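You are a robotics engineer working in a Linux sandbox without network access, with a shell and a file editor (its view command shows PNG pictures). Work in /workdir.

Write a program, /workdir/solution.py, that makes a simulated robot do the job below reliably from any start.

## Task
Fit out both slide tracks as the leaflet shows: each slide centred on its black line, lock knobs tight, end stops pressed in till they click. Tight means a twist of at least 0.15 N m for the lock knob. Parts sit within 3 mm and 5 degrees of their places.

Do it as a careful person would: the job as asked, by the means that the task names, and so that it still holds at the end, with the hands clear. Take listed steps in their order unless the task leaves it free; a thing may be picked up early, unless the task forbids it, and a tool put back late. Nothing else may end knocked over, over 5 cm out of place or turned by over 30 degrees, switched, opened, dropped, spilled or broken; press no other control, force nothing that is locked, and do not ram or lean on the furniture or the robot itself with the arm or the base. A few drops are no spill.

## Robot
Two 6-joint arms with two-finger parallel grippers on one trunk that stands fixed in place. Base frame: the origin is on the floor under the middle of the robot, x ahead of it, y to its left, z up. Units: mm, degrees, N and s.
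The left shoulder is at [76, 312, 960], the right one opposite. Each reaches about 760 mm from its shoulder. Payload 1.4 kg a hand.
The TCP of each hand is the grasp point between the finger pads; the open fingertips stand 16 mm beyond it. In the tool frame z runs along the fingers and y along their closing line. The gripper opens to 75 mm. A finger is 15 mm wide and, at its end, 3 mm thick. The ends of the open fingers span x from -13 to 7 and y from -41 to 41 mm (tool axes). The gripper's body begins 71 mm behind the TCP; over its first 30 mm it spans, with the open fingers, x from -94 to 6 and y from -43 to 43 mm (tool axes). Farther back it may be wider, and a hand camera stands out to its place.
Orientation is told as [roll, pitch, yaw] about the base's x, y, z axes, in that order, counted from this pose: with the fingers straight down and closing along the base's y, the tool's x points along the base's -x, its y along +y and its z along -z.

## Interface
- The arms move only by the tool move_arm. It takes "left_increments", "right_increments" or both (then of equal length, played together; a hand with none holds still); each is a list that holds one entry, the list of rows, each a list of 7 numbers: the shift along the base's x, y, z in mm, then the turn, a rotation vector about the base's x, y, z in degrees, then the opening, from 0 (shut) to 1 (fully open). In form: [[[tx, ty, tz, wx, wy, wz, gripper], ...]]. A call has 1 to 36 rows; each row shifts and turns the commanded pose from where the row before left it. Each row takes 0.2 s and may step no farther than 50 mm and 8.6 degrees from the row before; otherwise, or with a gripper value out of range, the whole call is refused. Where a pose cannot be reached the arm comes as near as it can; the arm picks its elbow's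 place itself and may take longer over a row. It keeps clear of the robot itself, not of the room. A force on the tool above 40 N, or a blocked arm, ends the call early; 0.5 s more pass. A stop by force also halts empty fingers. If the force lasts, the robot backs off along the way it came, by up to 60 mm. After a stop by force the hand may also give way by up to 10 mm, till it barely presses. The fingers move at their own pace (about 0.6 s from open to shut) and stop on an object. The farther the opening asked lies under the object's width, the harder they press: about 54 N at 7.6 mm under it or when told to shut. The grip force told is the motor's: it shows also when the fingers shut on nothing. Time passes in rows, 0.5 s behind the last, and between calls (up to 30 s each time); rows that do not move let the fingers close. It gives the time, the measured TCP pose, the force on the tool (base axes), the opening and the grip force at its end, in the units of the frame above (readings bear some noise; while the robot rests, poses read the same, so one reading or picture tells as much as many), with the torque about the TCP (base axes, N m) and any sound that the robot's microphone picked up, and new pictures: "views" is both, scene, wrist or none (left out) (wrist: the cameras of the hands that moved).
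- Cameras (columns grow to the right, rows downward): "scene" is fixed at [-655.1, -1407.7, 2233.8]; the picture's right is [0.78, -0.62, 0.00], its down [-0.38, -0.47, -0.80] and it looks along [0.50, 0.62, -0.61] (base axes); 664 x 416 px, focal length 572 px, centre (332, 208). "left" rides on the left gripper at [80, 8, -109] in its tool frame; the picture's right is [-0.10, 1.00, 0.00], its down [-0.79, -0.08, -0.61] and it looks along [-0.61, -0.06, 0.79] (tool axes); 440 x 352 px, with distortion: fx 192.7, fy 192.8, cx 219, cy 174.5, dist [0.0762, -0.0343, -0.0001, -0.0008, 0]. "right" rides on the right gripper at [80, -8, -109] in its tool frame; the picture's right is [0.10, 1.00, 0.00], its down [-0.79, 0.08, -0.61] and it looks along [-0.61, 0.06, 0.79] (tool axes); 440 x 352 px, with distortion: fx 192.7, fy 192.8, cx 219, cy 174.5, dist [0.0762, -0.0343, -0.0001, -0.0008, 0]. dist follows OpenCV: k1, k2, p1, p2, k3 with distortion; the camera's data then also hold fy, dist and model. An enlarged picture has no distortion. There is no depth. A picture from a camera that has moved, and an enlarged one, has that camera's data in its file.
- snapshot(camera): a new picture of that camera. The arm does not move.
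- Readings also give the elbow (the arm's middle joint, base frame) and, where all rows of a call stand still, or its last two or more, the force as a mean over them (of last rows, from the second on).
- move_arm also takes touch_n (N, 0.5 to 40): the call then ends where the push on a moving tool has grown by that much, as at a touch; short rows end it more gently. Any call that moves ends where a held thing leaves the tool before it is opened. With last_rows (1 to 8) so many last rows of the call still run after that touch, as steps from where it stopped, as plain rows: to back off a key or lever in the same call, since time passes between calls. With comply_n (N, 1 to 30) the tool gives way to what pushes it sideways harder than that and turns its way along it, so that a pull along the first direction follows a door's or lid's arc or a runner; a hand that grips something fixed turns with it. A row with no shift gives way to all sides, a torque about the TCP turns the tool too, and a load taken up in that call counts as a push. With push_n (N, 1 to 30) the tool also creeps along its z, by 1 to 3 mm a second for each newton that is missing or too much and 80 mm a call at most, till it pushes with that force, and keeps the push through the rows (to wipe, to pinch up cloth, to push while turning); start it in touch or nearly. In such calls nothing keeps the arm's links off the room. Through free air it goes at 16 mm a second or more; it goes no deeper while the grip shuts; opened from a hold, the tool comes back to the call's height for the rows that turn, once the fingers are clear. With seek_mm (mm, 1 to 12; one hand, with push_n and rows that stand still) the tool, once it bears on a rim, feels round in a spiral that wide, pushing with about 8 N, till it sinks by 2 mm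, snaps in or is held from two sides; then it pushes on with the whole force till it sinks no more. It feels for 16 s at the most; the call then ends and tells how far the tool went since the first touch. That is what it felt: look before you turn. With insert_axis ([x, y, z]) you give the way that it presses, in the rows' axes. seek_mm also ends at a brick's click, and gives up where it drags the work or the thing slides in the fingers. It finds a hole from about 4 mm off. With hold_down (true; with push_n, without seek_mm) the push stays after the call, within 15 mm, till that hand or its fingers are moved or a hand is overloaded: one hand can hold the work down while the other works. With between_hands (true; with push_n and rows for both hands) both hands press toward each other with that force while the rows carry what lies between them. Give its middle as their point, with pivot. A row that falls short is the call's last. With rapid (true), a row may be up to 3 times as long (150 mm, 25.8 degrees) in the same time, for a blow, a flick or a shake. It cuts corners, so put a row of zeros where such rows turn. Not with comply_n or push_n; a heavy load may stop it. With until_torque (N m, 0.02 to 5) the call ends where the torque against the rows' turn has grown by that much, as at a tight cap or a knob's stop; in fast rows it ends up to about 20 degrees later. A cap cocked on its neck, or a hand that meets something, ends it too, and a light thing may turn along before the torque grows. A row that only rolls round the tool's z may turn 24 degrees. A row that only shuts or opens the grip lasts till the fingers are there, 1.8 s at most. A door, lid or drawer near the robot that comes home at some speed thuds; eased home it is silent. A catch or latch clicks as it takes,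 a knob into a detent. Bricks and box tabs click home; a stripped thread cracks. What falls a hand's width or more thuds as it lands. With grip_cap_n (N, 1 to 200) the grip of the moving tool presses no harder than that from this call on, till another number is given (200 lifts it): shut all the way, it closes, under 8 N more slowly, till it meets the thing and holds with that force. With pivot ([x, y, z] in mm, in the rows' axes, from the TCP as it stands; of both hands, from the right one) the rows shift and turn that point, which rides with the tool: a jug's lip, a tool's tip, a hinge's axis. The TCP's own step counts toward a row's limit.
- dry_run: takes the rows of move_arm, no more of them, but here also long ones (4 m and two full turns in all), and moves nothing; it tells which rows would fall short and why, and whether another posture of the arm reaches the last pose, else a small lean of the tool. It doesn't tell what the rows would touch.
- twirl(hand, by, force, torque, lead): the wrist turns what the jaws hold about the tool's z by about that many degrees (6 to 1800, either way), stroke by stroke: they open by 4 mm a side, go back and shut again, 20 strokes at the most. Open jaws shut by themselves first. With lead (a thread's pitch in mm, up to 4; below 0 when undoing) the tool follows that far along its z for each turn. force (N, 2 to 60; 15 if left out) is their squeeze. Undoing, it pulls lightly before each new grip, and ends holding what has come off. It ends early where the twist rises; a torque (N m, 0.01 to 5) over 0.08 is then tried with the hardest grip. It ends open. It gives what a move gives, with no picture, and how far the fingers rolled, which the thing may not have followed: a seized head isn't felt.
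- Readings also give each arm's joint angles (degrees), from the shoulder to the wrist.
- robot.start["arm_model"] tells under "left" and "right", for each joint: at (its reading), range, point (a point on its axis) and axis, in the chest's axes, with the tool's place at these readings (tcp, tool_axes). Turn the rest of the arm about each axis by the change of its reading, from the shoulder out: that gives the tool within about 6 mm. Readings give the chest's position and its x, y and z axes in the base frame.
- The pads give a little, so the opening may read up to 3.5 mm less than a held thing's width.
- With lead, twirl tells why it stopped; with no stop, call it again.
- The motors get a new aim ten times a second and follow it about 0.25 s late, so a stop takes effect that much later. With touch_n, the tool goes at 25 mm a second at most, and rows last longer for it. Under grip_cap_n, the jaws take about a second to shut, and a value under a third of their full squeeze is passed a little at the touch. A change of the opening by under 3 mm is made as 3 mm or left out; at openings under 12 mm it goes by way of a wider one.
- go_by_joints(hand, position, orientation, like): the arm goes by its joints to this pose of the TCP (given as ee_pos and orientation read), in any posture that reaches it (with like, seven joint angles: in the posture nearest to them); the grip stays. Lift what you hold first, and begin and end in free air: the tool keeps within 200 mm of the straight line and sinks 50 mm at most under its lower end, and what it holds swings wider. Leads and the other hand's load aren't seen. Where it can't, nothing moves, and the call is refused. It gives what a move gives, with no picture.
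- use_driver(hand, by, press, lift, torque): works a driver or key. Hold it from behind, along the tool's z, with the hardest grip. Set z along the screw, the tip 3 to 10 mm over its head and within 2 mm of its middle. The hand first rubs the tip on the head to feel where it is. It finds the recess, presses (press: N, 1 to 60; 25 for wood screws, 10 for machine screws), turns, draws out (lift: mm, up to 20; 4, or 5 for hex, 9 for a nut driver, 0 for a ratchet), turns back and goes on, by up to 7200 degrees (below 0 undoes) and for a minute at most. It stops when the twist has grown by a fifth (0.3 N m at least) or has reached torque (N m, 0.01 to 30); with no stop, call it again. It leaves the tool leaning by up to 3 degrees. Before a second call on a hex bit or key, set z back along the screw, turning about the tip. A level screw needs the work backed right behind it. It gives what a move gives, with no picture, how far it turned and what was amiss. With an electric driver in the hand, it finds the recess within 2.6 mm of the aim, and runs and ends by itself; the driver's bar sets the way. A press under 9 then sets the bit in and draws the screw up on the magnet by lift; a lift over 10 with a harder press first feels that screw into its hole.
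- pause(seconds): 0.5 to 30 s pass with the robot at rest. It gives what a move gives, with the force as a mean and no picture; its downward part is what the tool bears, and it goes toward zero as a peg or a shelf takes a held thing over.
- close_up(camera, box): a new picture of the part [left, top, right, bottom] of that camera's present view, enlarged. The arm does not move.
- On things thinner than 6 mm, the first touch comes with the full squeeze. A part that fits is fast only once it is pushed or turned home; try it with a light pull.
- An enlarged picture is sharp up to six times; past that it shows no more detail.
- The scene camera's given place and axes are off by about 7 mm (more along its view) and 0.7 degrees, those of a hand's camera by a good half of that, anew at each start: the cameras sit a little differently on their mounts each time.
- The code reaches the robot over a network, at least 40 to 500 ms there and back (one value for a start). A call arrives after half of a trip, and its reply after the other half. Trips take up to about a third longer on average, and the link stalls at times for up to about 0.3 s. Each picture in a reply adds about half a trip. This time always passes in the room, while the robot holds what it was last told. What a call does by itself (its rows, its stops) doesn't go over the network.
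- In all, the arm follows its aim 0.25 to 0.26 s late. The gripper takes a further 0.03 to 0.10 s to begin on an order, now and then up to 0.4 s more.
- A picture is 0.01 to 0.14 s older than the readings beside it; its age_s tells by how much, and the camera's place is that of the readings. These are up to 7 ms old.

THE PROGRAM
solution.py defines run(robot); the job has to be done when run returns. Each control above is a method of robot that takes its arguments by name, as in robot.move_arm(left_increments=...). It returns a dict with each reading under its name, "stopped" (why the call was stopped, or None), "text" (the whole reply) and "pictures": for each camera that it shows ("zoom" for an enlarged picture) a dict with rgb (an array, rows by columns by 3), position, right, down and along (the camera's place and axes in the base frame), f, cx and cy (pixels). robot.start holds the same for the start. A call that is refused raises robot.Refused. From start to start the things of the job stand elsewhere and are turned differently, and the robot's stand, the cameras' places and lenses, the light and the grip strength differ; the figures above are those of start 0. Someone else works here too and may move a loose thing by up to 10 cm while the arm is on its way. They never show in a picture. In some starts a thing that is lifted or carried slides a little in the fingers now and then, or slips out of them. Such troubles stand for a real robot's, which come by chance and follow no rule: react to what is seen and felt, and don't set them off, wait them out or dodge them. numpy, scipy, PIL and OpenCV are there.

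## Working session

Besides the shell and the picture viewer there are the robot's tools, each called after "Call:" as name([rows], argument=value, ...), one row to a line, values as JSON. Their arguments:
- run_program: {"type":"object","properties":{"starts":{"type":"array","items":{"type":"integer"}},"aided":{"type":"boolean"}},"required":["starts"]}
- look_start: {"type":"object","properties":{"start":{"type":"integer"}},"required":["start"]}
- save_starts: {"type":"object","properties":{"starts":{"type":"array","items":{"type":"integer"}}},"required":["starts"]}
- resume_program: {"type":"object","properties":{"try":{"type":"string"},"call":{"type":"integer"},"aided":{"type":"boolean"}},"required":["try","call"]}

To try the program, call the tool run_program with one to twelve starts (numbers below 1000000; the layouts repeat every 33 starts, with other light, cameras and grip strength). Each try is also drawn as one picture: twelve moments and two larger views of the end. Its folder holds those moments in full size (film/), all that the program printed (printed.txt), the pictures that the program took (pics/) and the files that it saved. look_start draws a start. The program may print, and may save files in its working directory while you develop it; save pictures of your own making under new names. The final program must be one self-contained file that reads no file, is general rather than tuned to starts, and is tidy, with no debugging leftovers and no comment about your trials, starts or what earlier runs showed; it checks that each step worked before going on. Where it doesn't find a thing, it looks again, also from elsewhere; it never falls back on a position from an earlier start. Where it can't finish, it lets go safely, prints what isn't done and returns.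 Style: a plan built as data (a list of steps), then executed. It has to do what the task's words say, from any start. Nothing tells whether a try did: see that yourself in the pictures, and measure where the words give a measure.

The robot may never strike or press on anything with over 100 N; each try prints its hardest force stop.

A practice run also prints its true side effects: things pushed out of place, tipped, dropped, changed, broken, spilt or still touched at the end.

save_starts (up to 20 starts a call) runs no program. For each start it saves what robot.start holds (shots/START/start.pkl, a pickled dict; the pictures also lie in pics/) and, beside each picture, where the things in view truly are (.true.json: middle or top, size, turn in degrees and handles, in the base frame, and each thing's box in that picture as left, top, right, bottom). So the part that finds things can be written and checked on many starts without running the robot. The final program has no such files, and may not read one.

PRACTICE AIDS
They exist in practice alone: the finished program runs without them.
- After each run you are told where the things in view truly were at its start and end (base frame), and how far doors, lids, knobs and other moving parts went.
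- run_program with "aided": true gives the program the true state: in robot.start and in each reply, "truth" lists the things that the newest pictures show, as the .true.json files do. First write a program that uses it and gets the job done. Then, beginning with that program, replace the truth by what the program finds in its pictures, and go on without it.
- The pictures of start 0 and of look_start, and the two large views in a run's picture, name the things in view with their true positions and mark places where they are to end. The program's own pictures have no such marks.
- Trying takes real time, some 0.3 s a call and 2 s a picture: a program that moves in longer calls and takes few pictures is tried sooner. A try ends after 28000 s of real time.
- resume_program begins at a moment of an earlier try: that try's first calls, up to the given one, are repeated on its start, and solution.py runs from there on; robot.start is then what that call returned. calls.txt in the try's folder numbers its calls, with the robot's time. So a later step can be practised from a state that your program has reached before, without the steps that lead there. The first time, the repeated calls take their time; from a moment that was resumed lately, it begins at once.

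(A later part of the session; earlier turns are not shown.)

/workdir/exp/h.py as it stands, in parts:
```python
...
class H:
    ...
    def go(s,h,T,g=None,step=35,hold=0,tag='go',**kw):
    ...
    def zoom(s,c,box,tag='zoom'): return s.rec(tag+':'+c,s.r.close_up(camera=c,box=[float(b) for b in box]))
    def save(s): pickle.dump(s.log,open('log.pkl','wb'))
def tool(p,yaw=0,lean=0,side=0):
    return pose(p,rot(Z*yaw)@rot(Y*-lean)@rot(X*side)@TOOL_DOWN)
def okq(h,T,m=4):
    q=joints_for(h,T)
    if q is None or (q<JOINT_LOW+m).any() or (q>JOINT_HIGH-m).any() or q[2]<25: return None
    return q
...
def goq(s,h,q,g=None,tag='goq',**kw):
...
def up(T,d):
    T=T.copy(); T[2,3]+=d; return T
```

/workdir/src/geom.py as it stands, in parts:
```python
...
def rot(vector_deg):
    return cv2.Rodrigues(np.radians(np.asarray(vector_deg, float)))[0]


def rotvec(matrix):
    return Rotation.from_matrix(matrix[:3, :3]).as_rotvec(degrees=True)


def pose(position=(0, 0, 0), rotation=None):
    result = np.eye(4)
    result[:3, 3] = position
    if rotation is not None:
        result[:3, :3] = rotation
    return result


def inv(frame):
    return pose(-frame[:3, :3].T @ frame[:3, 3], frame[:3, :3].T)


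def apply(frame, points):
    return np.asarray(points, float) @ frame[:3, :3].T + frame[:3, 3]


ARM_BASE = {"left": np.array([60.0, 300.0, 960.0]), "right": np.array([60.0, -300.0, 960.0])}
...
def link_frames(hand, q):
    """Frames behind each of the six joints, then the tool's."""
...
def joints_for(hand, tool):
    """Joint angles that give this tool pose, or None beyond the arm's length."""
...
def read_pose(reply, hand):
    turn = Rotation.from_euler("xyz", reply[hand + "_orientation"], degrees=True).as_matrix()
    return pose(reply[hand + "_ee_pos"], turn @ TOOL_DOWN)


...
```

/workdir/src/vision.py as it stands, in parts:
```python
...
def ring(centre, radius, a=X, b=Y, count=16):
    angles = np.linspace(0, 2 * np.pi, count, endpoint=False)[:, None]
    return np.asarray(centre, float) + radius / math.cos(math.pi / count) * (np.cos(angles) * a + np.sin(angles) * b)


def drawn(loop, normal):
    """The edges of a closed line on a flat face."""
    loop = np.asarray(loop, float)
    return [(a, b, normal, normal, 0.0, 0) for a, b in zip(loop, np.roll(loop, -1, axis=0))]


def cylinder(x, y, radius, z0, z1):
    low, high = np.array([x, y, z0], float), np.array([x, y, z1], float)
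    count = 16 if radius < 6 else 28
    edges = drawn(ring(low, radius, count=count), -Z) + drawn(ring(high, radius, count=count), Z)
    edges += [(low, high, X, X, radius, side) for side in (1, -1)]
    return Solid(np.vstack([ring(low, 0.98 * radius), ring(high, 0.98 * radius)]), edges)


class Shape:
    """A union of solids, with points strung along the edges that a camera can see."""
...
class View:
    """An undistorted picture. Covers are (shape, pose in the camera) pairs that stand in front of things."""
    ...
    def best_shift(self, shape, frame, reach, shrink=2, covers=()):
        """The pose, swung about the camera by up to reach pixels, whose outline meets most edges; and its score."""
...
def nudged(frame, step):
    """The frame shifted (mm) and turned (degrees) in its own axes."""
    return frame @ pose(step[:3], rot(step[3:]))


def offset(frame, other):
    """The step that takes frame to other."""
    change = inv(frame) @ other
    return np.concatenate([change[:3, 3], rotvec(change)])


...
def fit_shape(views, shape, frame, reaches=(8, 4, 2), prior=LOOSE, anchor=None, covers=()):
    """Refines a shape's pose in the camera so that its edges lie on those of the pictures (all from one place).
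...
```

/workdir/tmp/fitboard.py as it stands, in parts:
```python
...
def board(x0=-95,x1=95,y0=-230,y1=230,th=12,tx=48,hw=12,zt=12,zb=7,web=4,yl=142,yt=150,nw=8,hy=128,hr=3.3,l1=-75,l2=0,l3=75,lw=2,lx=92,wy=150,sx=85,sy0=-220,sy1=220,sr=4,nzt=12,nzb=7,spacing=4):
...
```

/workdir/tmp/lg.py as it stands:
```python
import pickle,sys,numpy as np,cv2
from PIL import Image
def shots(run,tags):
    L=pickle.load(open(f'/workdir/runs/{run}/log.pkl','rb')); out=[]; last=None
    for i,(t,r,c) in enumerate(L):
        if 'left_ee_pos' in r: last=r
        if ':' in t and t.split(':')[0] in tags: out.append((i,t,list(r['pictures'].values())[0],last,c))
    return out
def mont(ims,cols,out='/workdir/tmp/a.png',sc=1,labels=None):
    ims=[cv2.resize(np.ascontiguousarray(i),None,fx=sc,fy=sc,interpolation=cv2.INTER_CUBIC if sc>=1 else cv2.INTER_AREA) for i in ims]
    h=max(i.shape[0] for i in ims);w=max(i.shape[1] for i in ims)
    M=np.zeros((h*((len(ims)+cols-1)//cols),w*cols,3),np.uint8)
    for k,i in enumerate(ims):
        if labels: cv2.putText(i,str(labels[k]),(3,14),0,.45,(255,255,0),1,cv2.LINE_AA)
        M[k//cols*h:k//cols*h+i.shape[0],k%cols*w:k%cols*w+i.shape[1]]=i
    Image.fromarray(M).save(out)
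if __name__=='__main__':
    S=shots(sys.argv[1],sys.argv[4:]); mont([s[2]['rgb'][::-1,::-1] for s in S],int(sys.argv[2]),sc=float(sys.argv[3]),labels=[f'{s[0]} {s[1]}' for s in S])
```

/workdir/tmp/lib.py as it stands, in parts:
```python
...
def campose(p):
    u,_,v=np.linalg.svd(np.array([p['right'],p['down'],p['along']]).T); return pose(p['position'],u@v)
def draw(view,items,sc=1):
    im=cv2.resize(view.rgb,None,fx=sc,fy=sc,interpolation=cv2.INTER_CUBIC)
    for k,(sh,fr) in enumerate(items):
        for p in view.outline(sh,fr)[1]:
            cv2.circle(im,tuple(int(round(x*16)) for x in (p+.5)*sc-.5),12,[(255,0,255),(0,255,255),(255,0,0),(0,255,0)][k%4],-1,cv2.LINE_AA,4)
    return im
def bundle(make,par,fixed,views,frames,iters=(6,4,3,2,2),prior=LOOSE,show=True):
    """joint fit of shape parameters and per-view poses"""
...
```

```bash
cd /workdir; cat > tmp/cal.py <<'E'
exec(open('/workdir/tmp/lib.py').read())
from scipy.optimize import least_squares
D=[d for d in pickle.load(open(sys.argv[1],'rb')) if d[6]>.72]
B=pose([float(x) for x in sys.argv[2:5]])
AX=[2,1,1,1,0,2]
def grav(h,q):
    F=link_frames(h,q); ms=[(1,1.47,[0,0,130]),(2,0.98,[0,0,125]),(3,.47,[0,0,50]),(4,.4,[0,0,35]),(5,.8,[0,0,90])]
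    t=np.zeros(6)
    for k,m,c in ms:
        p=apply(F[k],c)
        for j in range(k+1): t[j]+=np.cross(p-F[j][:3,3],-Z*m*9.81e-3)@F[j][:3,AX[j]]
    return t
for h in('left','right'):
    dd=[d for d in D if d[0]==h]
    Q=[joints_for(h,read_pose(d[1],h)) for d in dd]; QC=[joints_for(h,d[2]) for d in dd]; G=[grav(h,q) for q in Q]
    C0=inv(read_pose(dd[0][1],h))@dd[0][3]
    print(h,'cam spread',np.std([offset(C0,inv(read_pose(d[1],h))@d[3]) for d in dd],0), 'grav',np.mean(G,0),np.std(G,0))
    for name,use in [('off+cam',[0,1]),('+flex',[0,1,2]),('+flex+base',[0,1,2,4]),('+flex+dq',[0,1,2,3]),('all',[0,1,2,3,4])]:
        def err(x):
            p=np.zeros((5,6)); p[use]=x.reshape(-1,6); R=[]
            for d,q,qc,g in zip(dd,Q,QC,G):
                Bs=pose(ARM_BASE[h]); T=nudged(Bs,p[4])@inv(Bs)@link_frames(h,q+p[0]+p[2]*g+p[3]*(qc-q))[-1]
                C=nudged(np.eye(4),p[1])@C0
                Tm=B@inv(d[4])@inv(C); R.append(np.r_[Tm[:3,3]-T[:3,3],rotvec(Tm[:3,:3]@T[:3,:3].T)])
            return np.array(R)
        r=least_squares(lambda x:np.r_[(err(x)*[1,1,1,4,4,4]).ravel(),x*.1],np.zeros(6*len(use)))
        print(name,'rms',np.sqrt((err(r.x)**2).mean(0))); print(r.x.reshape(-1,6))
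E
python3 tmp/cal.py tmp/cal2.pkl 510 100 752
```

```text
left cam spread [0.79 0.3  0.26 0.04 0.04 0.04] grav [ 0.    8.79  5.8   0.62 -0.08  0.  ] [0.   1.85 0.22 0.24 0.26 0.  ]
off+cam rms [1.31 1.32 0.99 0.19 0.13 0.11]
[[-1.36  0.55 -0.71  1.26 -3.56  1.87]
 [-0.38  1.21 -2.29 -0.52 -0.31  0.02]]
+flex rms [0.96 1.24 0.71 0.18 0.18 0.12]
[[-1.36  1.05 -0.94  0.97 -3.61  1.92]
 [-0.2   1.05 -2.76 -0.49 -0.28 -0.03]
 [-0.   -0.04  0.03  0.39 -0.46  0.  ]]
+flex+base rms [0.43 0.71 0.45 0.1  0.1  0.1 ]
[[-0.53  0.45  1.12  0.11 -3.49  1.75]
 [ 1.03  1.75 -1.99 -0.38 -0.38  0.39]
 [-0.    0.03  0.01  0.37  0.64  0.  ]
 [ 4.85 -4.72  3.66 -0.32 -1.01 -0.53]]
+flex+dq rms [0.77 1.09 0.68 0.15 0.17 0.09]
[[-1.35  1.04 -0.92  0.85 -3.63  2.15]
 [ 0.39  1.05 -3.81 -0.49 -0.2  -0.23]
 [-0.   -0.03  0.03  0.18 -0.46 -0.  ]
 [-0.29 -0.04  0.13  0.11  0.03 -0.42]]
all rms [0.43 0.64 0.28 0.08 0.08 0.06]
[[-0.52  0.53  1.12  0.17 -3.55  1.94]
 [ 1.33  1.7  -2.75 -0.38 -0.38  0.22]
 [-0.    0.03 -0.01  0.3   0.62 -0.  ]
 [-0.23 -0.09 -0.03 -0.05 -0.08 -0.2 ]
 [ 4.67 -4.76  3.11 -0.38 -1.02 -0.52]]
right cam spread [0.35 0.53 0.36 0.07 0.07 0.07] grav [ 0.   10.81  6.    0.78 -0.04  0.  ] [0.   1.65 0.17 0.18 0.23 0.  ]
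off+cam rms [1.17 1.21 1.53 0.16 0.16 0.21]
[[-0.83  1.27 -0.94  2.73 -0.26 -3.69]
 [-3.27 -2.29 -0.27 -0.33  0.41  1.31]]
+flex rms [1.1  1.19 1.26 0.19 0.14 0.21]
[[-0.82  2.08 -2.66  2.86 -0.24 -3.67]
 [-3.26 -2.34 -0.81 -0.36  0.36  1.31]
 [ 0.   -0.06  0.25 -0.07 -0.02  0.  ]]
+flex+base rms [0.84 0.75 0.9  0.09 0.09 0.17]
[[-0.02  1.61  1.58  2.54 -0.61 -2.34]
 [-1.33 -1.9   1.59 -0.12  0.2   0.86]
 [-0.   -0.01 -0.24  0.23  1.24 -0.  ]
 [ 9.35 -3.22  1.12  0.37 -1.23 -0.03]]
+flex+dq rms [1.   1.19 1.2  0.18 0.12 0.16]
[[-0.83  2.03 -3.41  2.82 -0.24 -3.86]
 [-2.83 -2.24 -1.38 -0.4   0.45  1.41]
 [-0.   -0.05  0.38 -0.18 -0.55  0.  ]
 [-0.25 -0.08 -0.08 -0.13 -0.25 -0.35]]
all rms [0.78 0.71 0.83 0.09 0.07 0.14]
[[-0.07  1.15  0.84  2.72 -0.62 -2.43]
 [-1.28 -1.95  0.12 -0.2   0.23  0.84]
 [ 0.    0.01 -0.14  0.13  0.64  0.  ]
 [-0.23 -0.07 -0.07 -0.13 -0.19 -0.24]
 [ 9.17 -2.53 -0.49  0.12 -0.97 -0.07]]
```

```bash
cd /workdir; cat > tmp/fitparts.py <<'E'
__name__='x'
exec(open('/workdir/tmp/fitboard.py').read())
from scipy.optimize import least_squares
import inspect
D=[d for d in pickle.load(open('tmp/cal2.pkl','rb')) if d[6]>.72]; B=pose([510,100,752]); CAL={}
def truecam(h,rep,p=None,C0=None):
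    if p is None: p,C0=CAL[h]
    Bs=pose(ARM_BASE[h]); return nudged(Bs,p[12:])@inv(Bs)@link_frames(h,joints_for(h,read_pose(rep,h))+p[:6])[-1]@nudged(np.eye(4),p[6:12])@C0
for h in('left','right'):
    dd=[d for d in D if d[0]==h]; C0=inv(read_pose(dd[0][1],h))@dd[0][3]
    r=least_squares(lambda x:np.r_[(np.array([offset(truecam(h,d[1],x,C0),B@inv(d[4])) for d in dd])*[1,1,1,4,4,4]).ravel(),x*.1],np.zeros(18)); CAL[h]=(r.x,C0)
def body(L,w,h1,h2,h3,si,li,r):
    return [box(-L,L,-w,w,h2,h3,r)]+[b for s in(1,-1) for b in(box(-L,L,s*si,s*w,h1,h2,r),box(-L,L,s*li,s*w,0,h1,r))]
def snap(L=16,w=17,h1=6,h2=13,h3=18,si=12.5,li=6.5,r=.5,r1=7.5,r2=4.5,z1=22,z2=25):
    return Shape(body(L,w,h1,h2,h3,si,li,r)+[cylinder(0,0,r2,z1,z2)],drawn(ring((0,0,h3+.3),r1),Z),1)
def eye(L=16,w=17,h1=6,h2=13,h3=18,si=12.5,li=6.5,r=.5,a=13,b=5,z=40,hz=30,hr=6):
    return Shape(body(L,w,h1,h2,h3,si,li,r)+[box(-a,a,-b,b,h3,z,r)],[e for s in(1,-1) for e in drawn(ring((0,s*b,hz),hr,X,Z),s*Y)],1)
def hinge(L=31,w=17,h1=6,h2=13,h3=18,si=12.5,li=6.5,r=.5,e0=-28,e1=-4,b0=4,b1=8,z=44,hx=-16,hz=34,hr=3.5,bx=16,br=7,bz=30,bi=3.3):
    return Shape(body(L,w,h1,h2,h3,si,li,r)+[box(e0,e1,s*b0,s*b1,h3,z,r) for s in(1,-1)]+[cylinder(bx,0,br,h3,bz)],[e for s in(1,-1) for e in drawn(ring((hx,s*b1,hz),hr,X,Z),s*Y)]+drawn(ring((bx,0,bz),bi),Z),1)
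def stop(L=12,w=17,h2=13,h3=23,si=12.6,r=1.5,lw=16.8,LL=12,r2=.7):
    return Shape([box(-L,L,-w,w,h2,h3,r)]+[box(-LL,LL,s*si,s*lw,0,h2,r2) for s in(1,-1)],(),1)
def knob(R=12.5,z1=28,z2=42,r1=6,z0=12,r0=3,zz=0):
    return Shape([cylinder(0,0,R,z1,z2),cylinder(0,0,r1,z0,z1),cylinder(0,0,r0,zz,z0)],(),1)
def block(a=15,b=47,h=18,hy=27,hr=3.5):
    return Shape([box(-a,a,-b,b,0,h)],[e for s in(1,-1) for e in drawn(ring((0,s*hy,h),hr),Z)],2)
def nose(**k): return board(**k)
def P(x,y,yaw): return pose([x,y,740],rot(Z*yaw))
jobs=dict(snap=(snap,P(296,-349,0),['w']),hinge=(hinge,P(501,-208,19),['L']),eye=(eye,P(604,-188,155),['w']),stop=(stop,P(378,418,49),['w']),block=(block,P(580,440,0),['hy']),
 knob=(knob,pose([522,538,752.5],rot(Z*(65-90+float(sys.argv[2]) if len(sys.argv)>2 else 0))@rot(Y*90))@pose([0,0,-21]),['z2','zz']),
 nose=(board,B,'x0 x1 y0 y1 th tx hy l1 l2 l3 lw lx sx sy0 sy1 sr spacing hw'.split()))
ims=[]
for n in sys.argv[1].split(','):
    mk,W,fx=jobs[n]; par={k:float(v.default) for k,v in inspect.signature(mk).parameters.items()}
    if n=='nose': par.update(spacing=1,sx=83,sy0=-218,sy1=218,lx=91)
    S=[s for s in shots('005_start2',[n]) if 'scene' not in s[1]]; V=[View(s[2]) for s in S]; sh=mk(**par); fr=[]; Cs=[]
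    for s,v in zip(S,V):
        C=truecam(s[1].split(':')[1],s[3]); Cs.append(C)
        f,sc=v.best_shift(sh,inv(C)@W,30 if n!='nose' else 6,2); fr.append(fit_shape([v],sh,f,(8,5),np.diag([1,1,1,3,3,3.])**2*.5).frame)
    print(n); sh=bundle(mk,par,fx,V,fr,iters=(6,6,5,4,4,3,3,2,2),prior=np.diag([1,1,1,3,3,3.])**2*(.3 if n!='knob' else 1))
    for C,f in zip(Cs,fr): print('   ',offset(W,C@f))
    ims+=[draw(v,[(sh,f)],1.3)[::-1,::-1] for v,f in zip(V,fr)][-3:]
mont(ims,3)
E
python3 tmp/fitparts.py nose,snap,hinge,eye
```

```text
nose
scores [0.9  0.79 0.85 0.9  0.93 0.85] rms 0.3372497592955712
{'x0': '-95.00', 'x1': '95.00', 'y0': '-230.00', 'y1': '230.00', 'th': '12.00', 'tx': '48.00', 'hw': '12.00', 'zt': '11.83±0.05', 'zb': '6.95±0.06', 'web': '2.95±0.05', 'yl': '141.51±0.21', 'yt': '150.03±0.06', 'nw': '9.06±0.05', 'hy': '128.00', 'hr': '3.51±0.03', 'l1': '-75.00', 'l2': '0.00', 'l3': '75.00', 'lw': '2.00', 'lx': '91.00', 'wy': '150.01±0.07', 'sx': '83.00', 'sy0': '-218.00', 'sy1': '218.00', 'sr': '4.00', 'nzt': '11.98±0.06', 'nzb': '7.01±0.07', 'spacing': '1.00'}
    [ 0.79 -2.77 -1.93 -0.21  0.56 -0.53]
    [-0.71 -0.78  1.59  0.12  0.59 -0.19]
    [ 1.34 -2.22 -0.86 -0.89 -1.89 -0.4 ]
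    [ 3.84 -0.37  2.76  0.3  -0.83 -0.57]
    [-0.57 -0.89 -1.86 -0.01  0.51 -0.15]
    [-1.98  0.46 -0.49  0.24 -0.06 -0.16]
snap
scores [0.79 0.78 0.89 0.87 0.86] rms 0.29645695949781664
{'L': '15.98±0.02', 'w': '17.00', 'h1': '5.54±0.09', 'h2': '12.93±0.06', 'h3': '17.55±0.07', 'si': '12.83±0.08', 'li': '6.65±0.05', 'r': '-0.19±0.11', 'r1': '8.13±0.03', 'r2': '4.00±0.03', 'z1': '21.75±0.13', 'z2': '24.95±0.08'}
    [-1.87 -5.7  -0.11 -0.04  0.18 -0.2 ]
    [-1.35 -4.73  1.35 -0.37  0.16 -0.39]
    [-1.84 -4.28 -0.98 -0.51  0.7  -0.58]
    [-0.87 -3.61  0.1  -0.37  0.08 -0.62]
    [-2.85 -2.14  0.17  0.17  0.51 -0.54]
hinge
scores [0.81 0.77 0.78 0.8  0.7  0.76] rms 0.3999727742711829
{'L': '31.00', 'w': '16.75±0.02', 'h1': '6.14±0.07', 'h2': '12.91±0.06', 'h3': '18.04±0.05', 'si': '12.44±0.05', 'li': '6.55±0.03', 'r': '0.48±0.05', 'e0': '-29.14±0.03', 'e1': '-5.41±0.05', 'b0': '4.62±0.02', 'b1': '9.46±0.02', 'z': '44.27±0.08', 'hx': '-17.54±0.08', 'hz': '33.70±0.11', 'hr': '3.49±0.05', 'bx': '15.88±0.10', 'br': '6.57±0.06', 'bz': '29.80±0.10', 'bi': '3.40±0.14'}
    [-1.97 -3.48 -0.89  0.01  0.28 -0.19]
    [-1.18 -1.48  1.45 -0.56 -0.15 -0.05]
    [-3.   -2.8  -1.09 -0.15  0.8  -0.35]
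    [-0.25 -2.82  1.35 -0.1  -0.26 -0.55]
    [-2.23 -1.99  0.23 -0.03  0.59 -0.24]
    [-3.   -1.66 -0.12  0.53  0.45 -0.08]
eye
scores [0.85 0.86 0.88 0.83] rms 0.3612982409644533
{'L': '15.88±0.03', 'w': '17.00', 'h1': '6.20±0.07', 'h2': '12.74±0.06', 'h3': '18.06±0.05', 'si': '12.40±0.06', 'li': '6.46±0.04', 'r': '0.72±0.06', 'a': '13.89±0.03', 'b': '4.93±0.02', 'z': '40.08±0.08', 'hz': '29.07±0.08', 'hr': '6.68±0.04'}
    [-0.87  1.02  1.15  0.02  0.34  0.03]
    [-2.2   2.46  2.23  0.05  0.17 -0.27]
    [-1.38  2.6   1.62 -0.74  0.67 -0.26]
    [-2.94  1.71  1.46 -1.16 -0.04  0.49]
```

View /workdir/tmp/a.png

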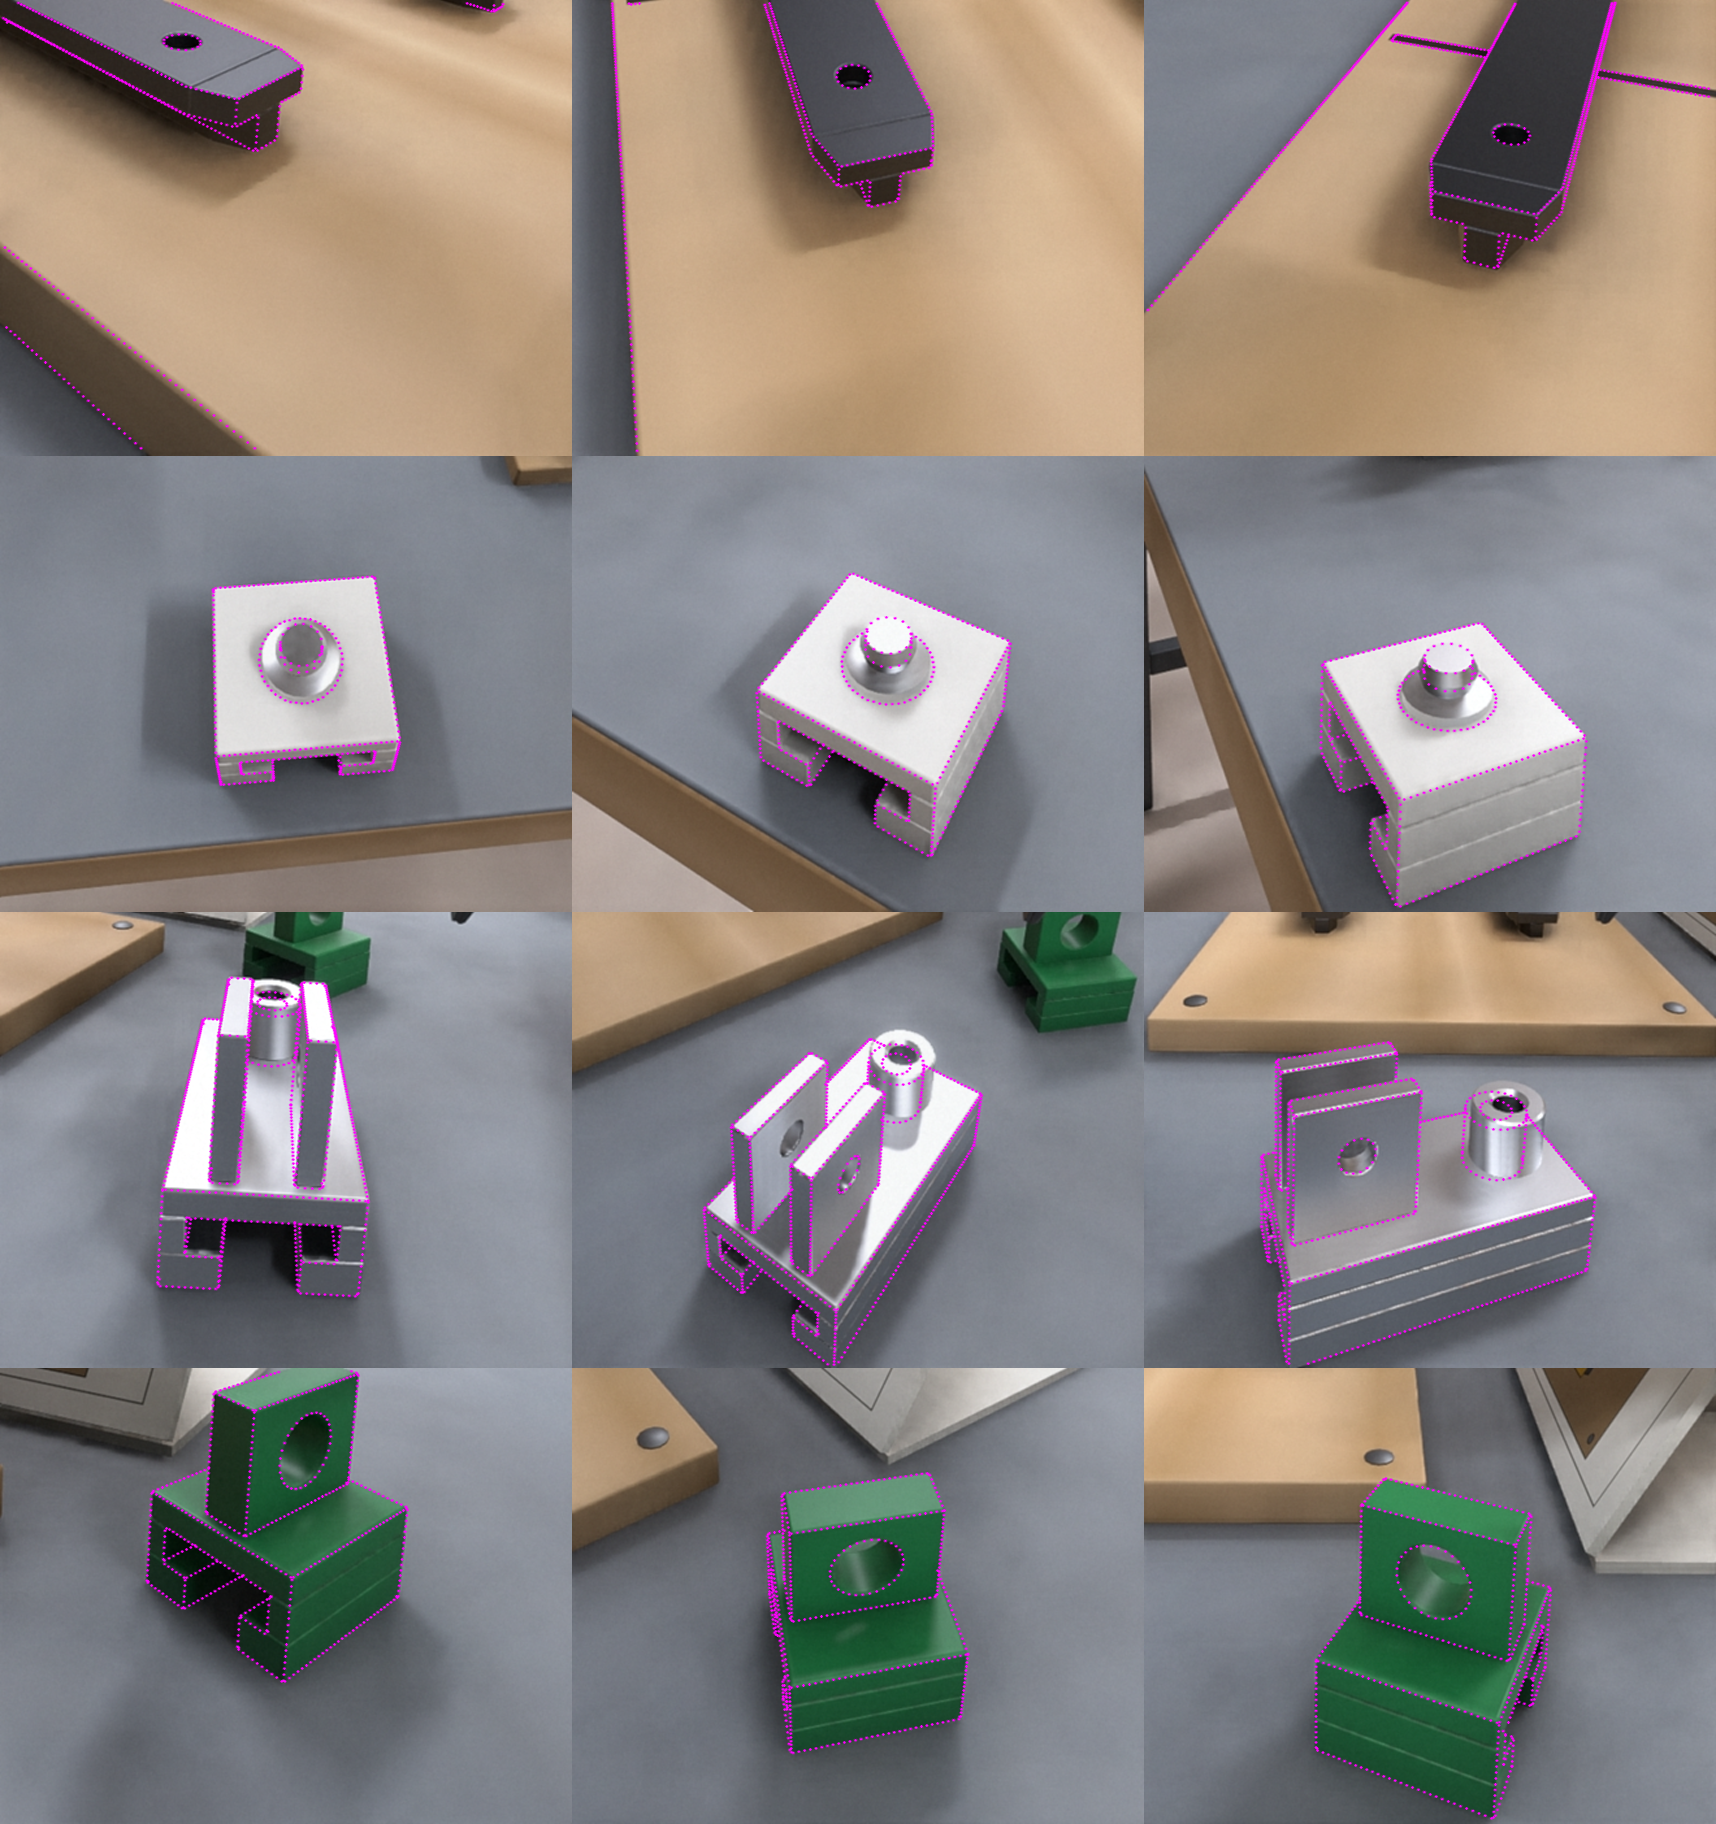

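```bash
cd /workdir; sed -i 's/e0=-28,e1=-4,b0=4,b1=8,z=44,hx=-16,hz=34,hr=3.5,bx=16,br=7,bz=30,bi=3.3/e0=-29,e1=-5,b0=4.5,b1=9.5,z=44,hx=-17,hz=34,hr=3.5,bx=18,br=7.5,bz=32,bi=3.3/' tmp/fitparts.py; python3 tmp/fitparts.py hinge,stop,block,knob 90
```

```text
hinge
scores [0.9  0.8  0.88 0.84 0.76 0.83] rms 0.40295811163325657
{'L': '31.00', 'w': '16.75±0.02', 'h1': '6.09±0.08', 'h2': '12.83±0.06', 'h3': '18.11±0.05', 'si': '12.45±0.05', 'li': '6.57±0.04', 'r': '0.44±0.05', 'e0': '-29.18±0.03', 'e1': '-5.45±0.05', 'b0': '4.63±0.02', 'b1': '9.45±0.02', 'z': '44.30±0.08', 'hx': '-17.57±0.09', 'hz': '33.77±0.11', 'hr': '3.50±0.06', 'bx': '18.67±0.06', 'br': '7.63±0.03', 'bz': '31.55±0.06', 'bi': '4.30±0.05'}
    [-1.96 -3.51 -0.91 -0.04  0.28 -0.18]
    [-1.13 -1.55  1.32 -0.58 -0.05 -0.07]
    [-3.01 -2.79 -1.02 -0.12  0.87 -0.39]
    [-0.24 -2.81  1.25 -0.09  0.   -0.55]
    [-2.17 -1.95  0.07 -0.07  0.67 -0.24]
    [-2.96 -1.45 -0.32  0.62  0.46 -0.03]
stop
scores [0.84 0.73 0.83 0.74 0.78 0.82] rms 0.3092820955931251
{'L': '12.03±0.03', 'w': '17.00', 'h2': '12.39±0.10', 'h3': '23.28±0.08', 'si': '12.60±0.05', 'r': '2.08±0.13', 'lw': '17.02±0.05', 'LL': '12.03±0.05', 'r2': '0.69±0.16'}
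    [-0.99  0.65  0.48 -1.1  -0.15  0.34]
    [-0.68  2.17  1.82  0.41 -0.76  0.69]
    [-1.38  1.77  1.35  0.03 -0.18  0.34]
    [-0.49  1.15  1.67  0.08 -0.64  0.47]
    [-0.34  1.84  0.08  0.74 -0.86  0.27]
    [-0.3   2.63  0.36  0.52 -0.4   0.34]
block
scores [0.81 0.8  0.86 0.6  0.45] rms 0.2584749292572977
{'a': '15.62±0.08', 'b': '44.12±0.20', 'h': '15.42±0.09', 'hy': '27.00', 'hr': '3.61±0.06'}
    [-1.05 -6.24  5.32 -1.06 -0.25 -0.52]
    [-3.41 -5.58  5.99 -0.81 -0.17 -1.36]
    [ -2.82 -10.46   4.92  -0.48  -0.13  -1.77]
    [ 0.23 -9.35 -0.03 -0.61  0.63 -0.46]
    [ 1.46  4.32  3.04  0.64 -1.62 -0.1 ]
knob
scores [0.14 0.18 0.22 0.2  0.14] rms 0.5652174912992867
{'R': '12.64±0.05', 'z1': '28.17±0.26', 'z2': '42.00', 'r1': '6.00±0.00', 'z0': '12.24±0.24', 'r0': '3.21±0.13', 'zz': '0.00'}
    [-4.76 -6.19  1.38 -0.64 -0.1  -2.33]
    [-2.81 -2.93 -5.03  1.69  0.69 -1.35]
    [-2.67 -2.1  -1.06  0.73 -0.35 -0.84]
    [ 2.18  4.07 -1.66 -1.08  0.85  1.01]
    [ 3.91 -6.27  1.05  1.8   0.78 -1.72]
```

View /workdir/tmp/a.png

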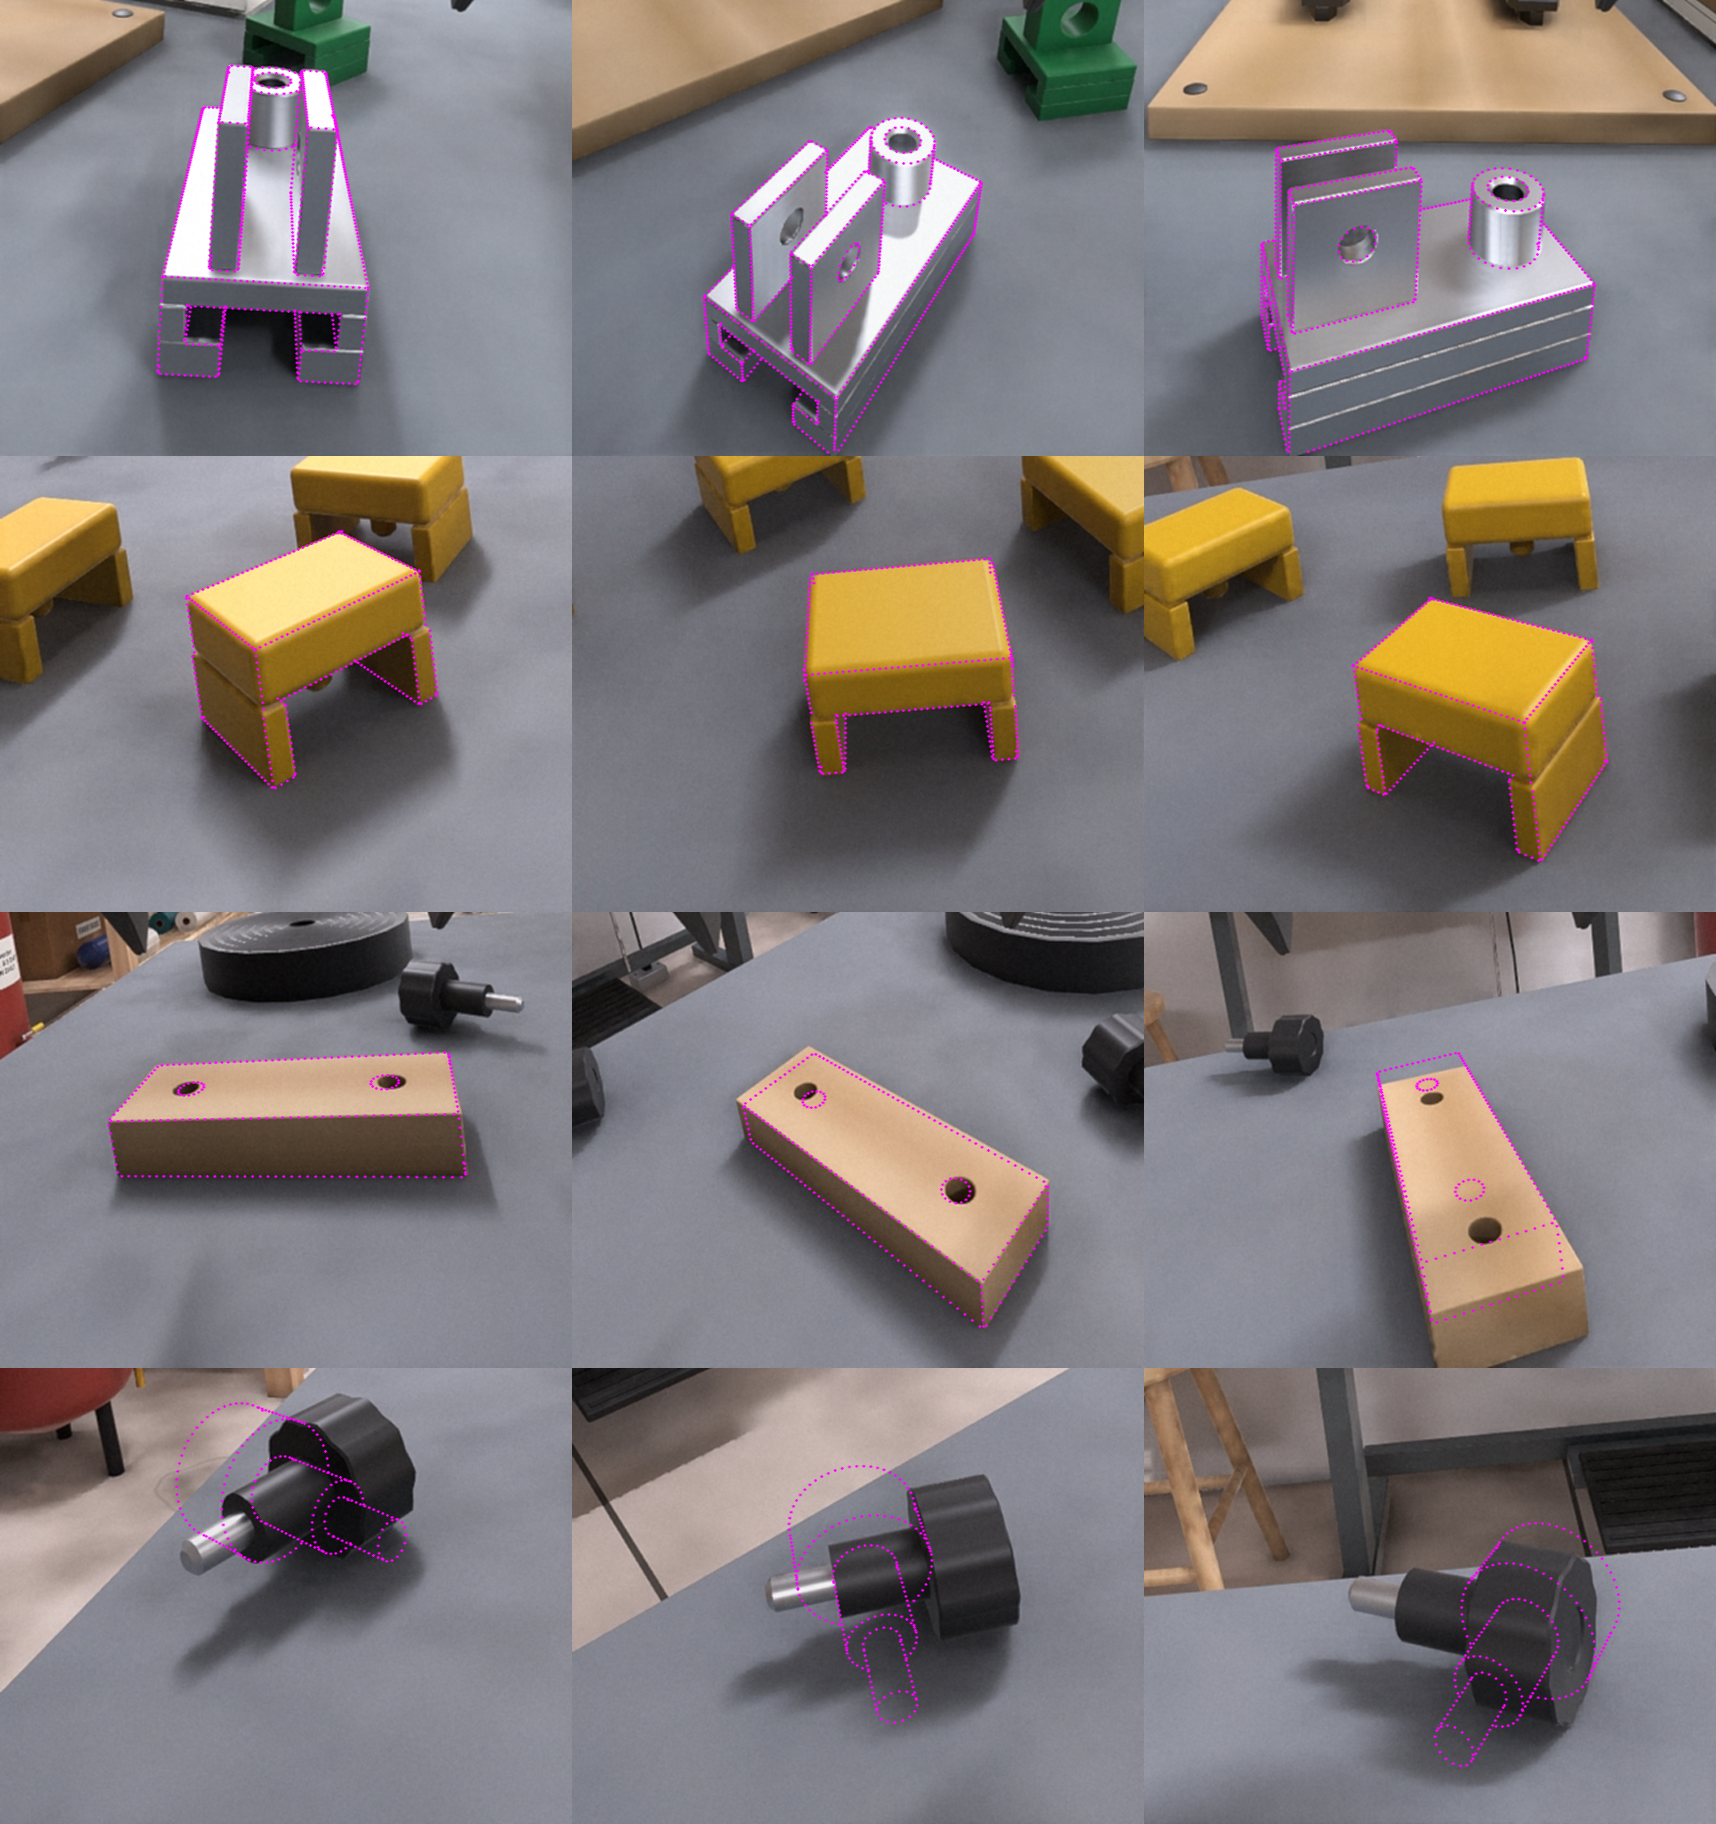

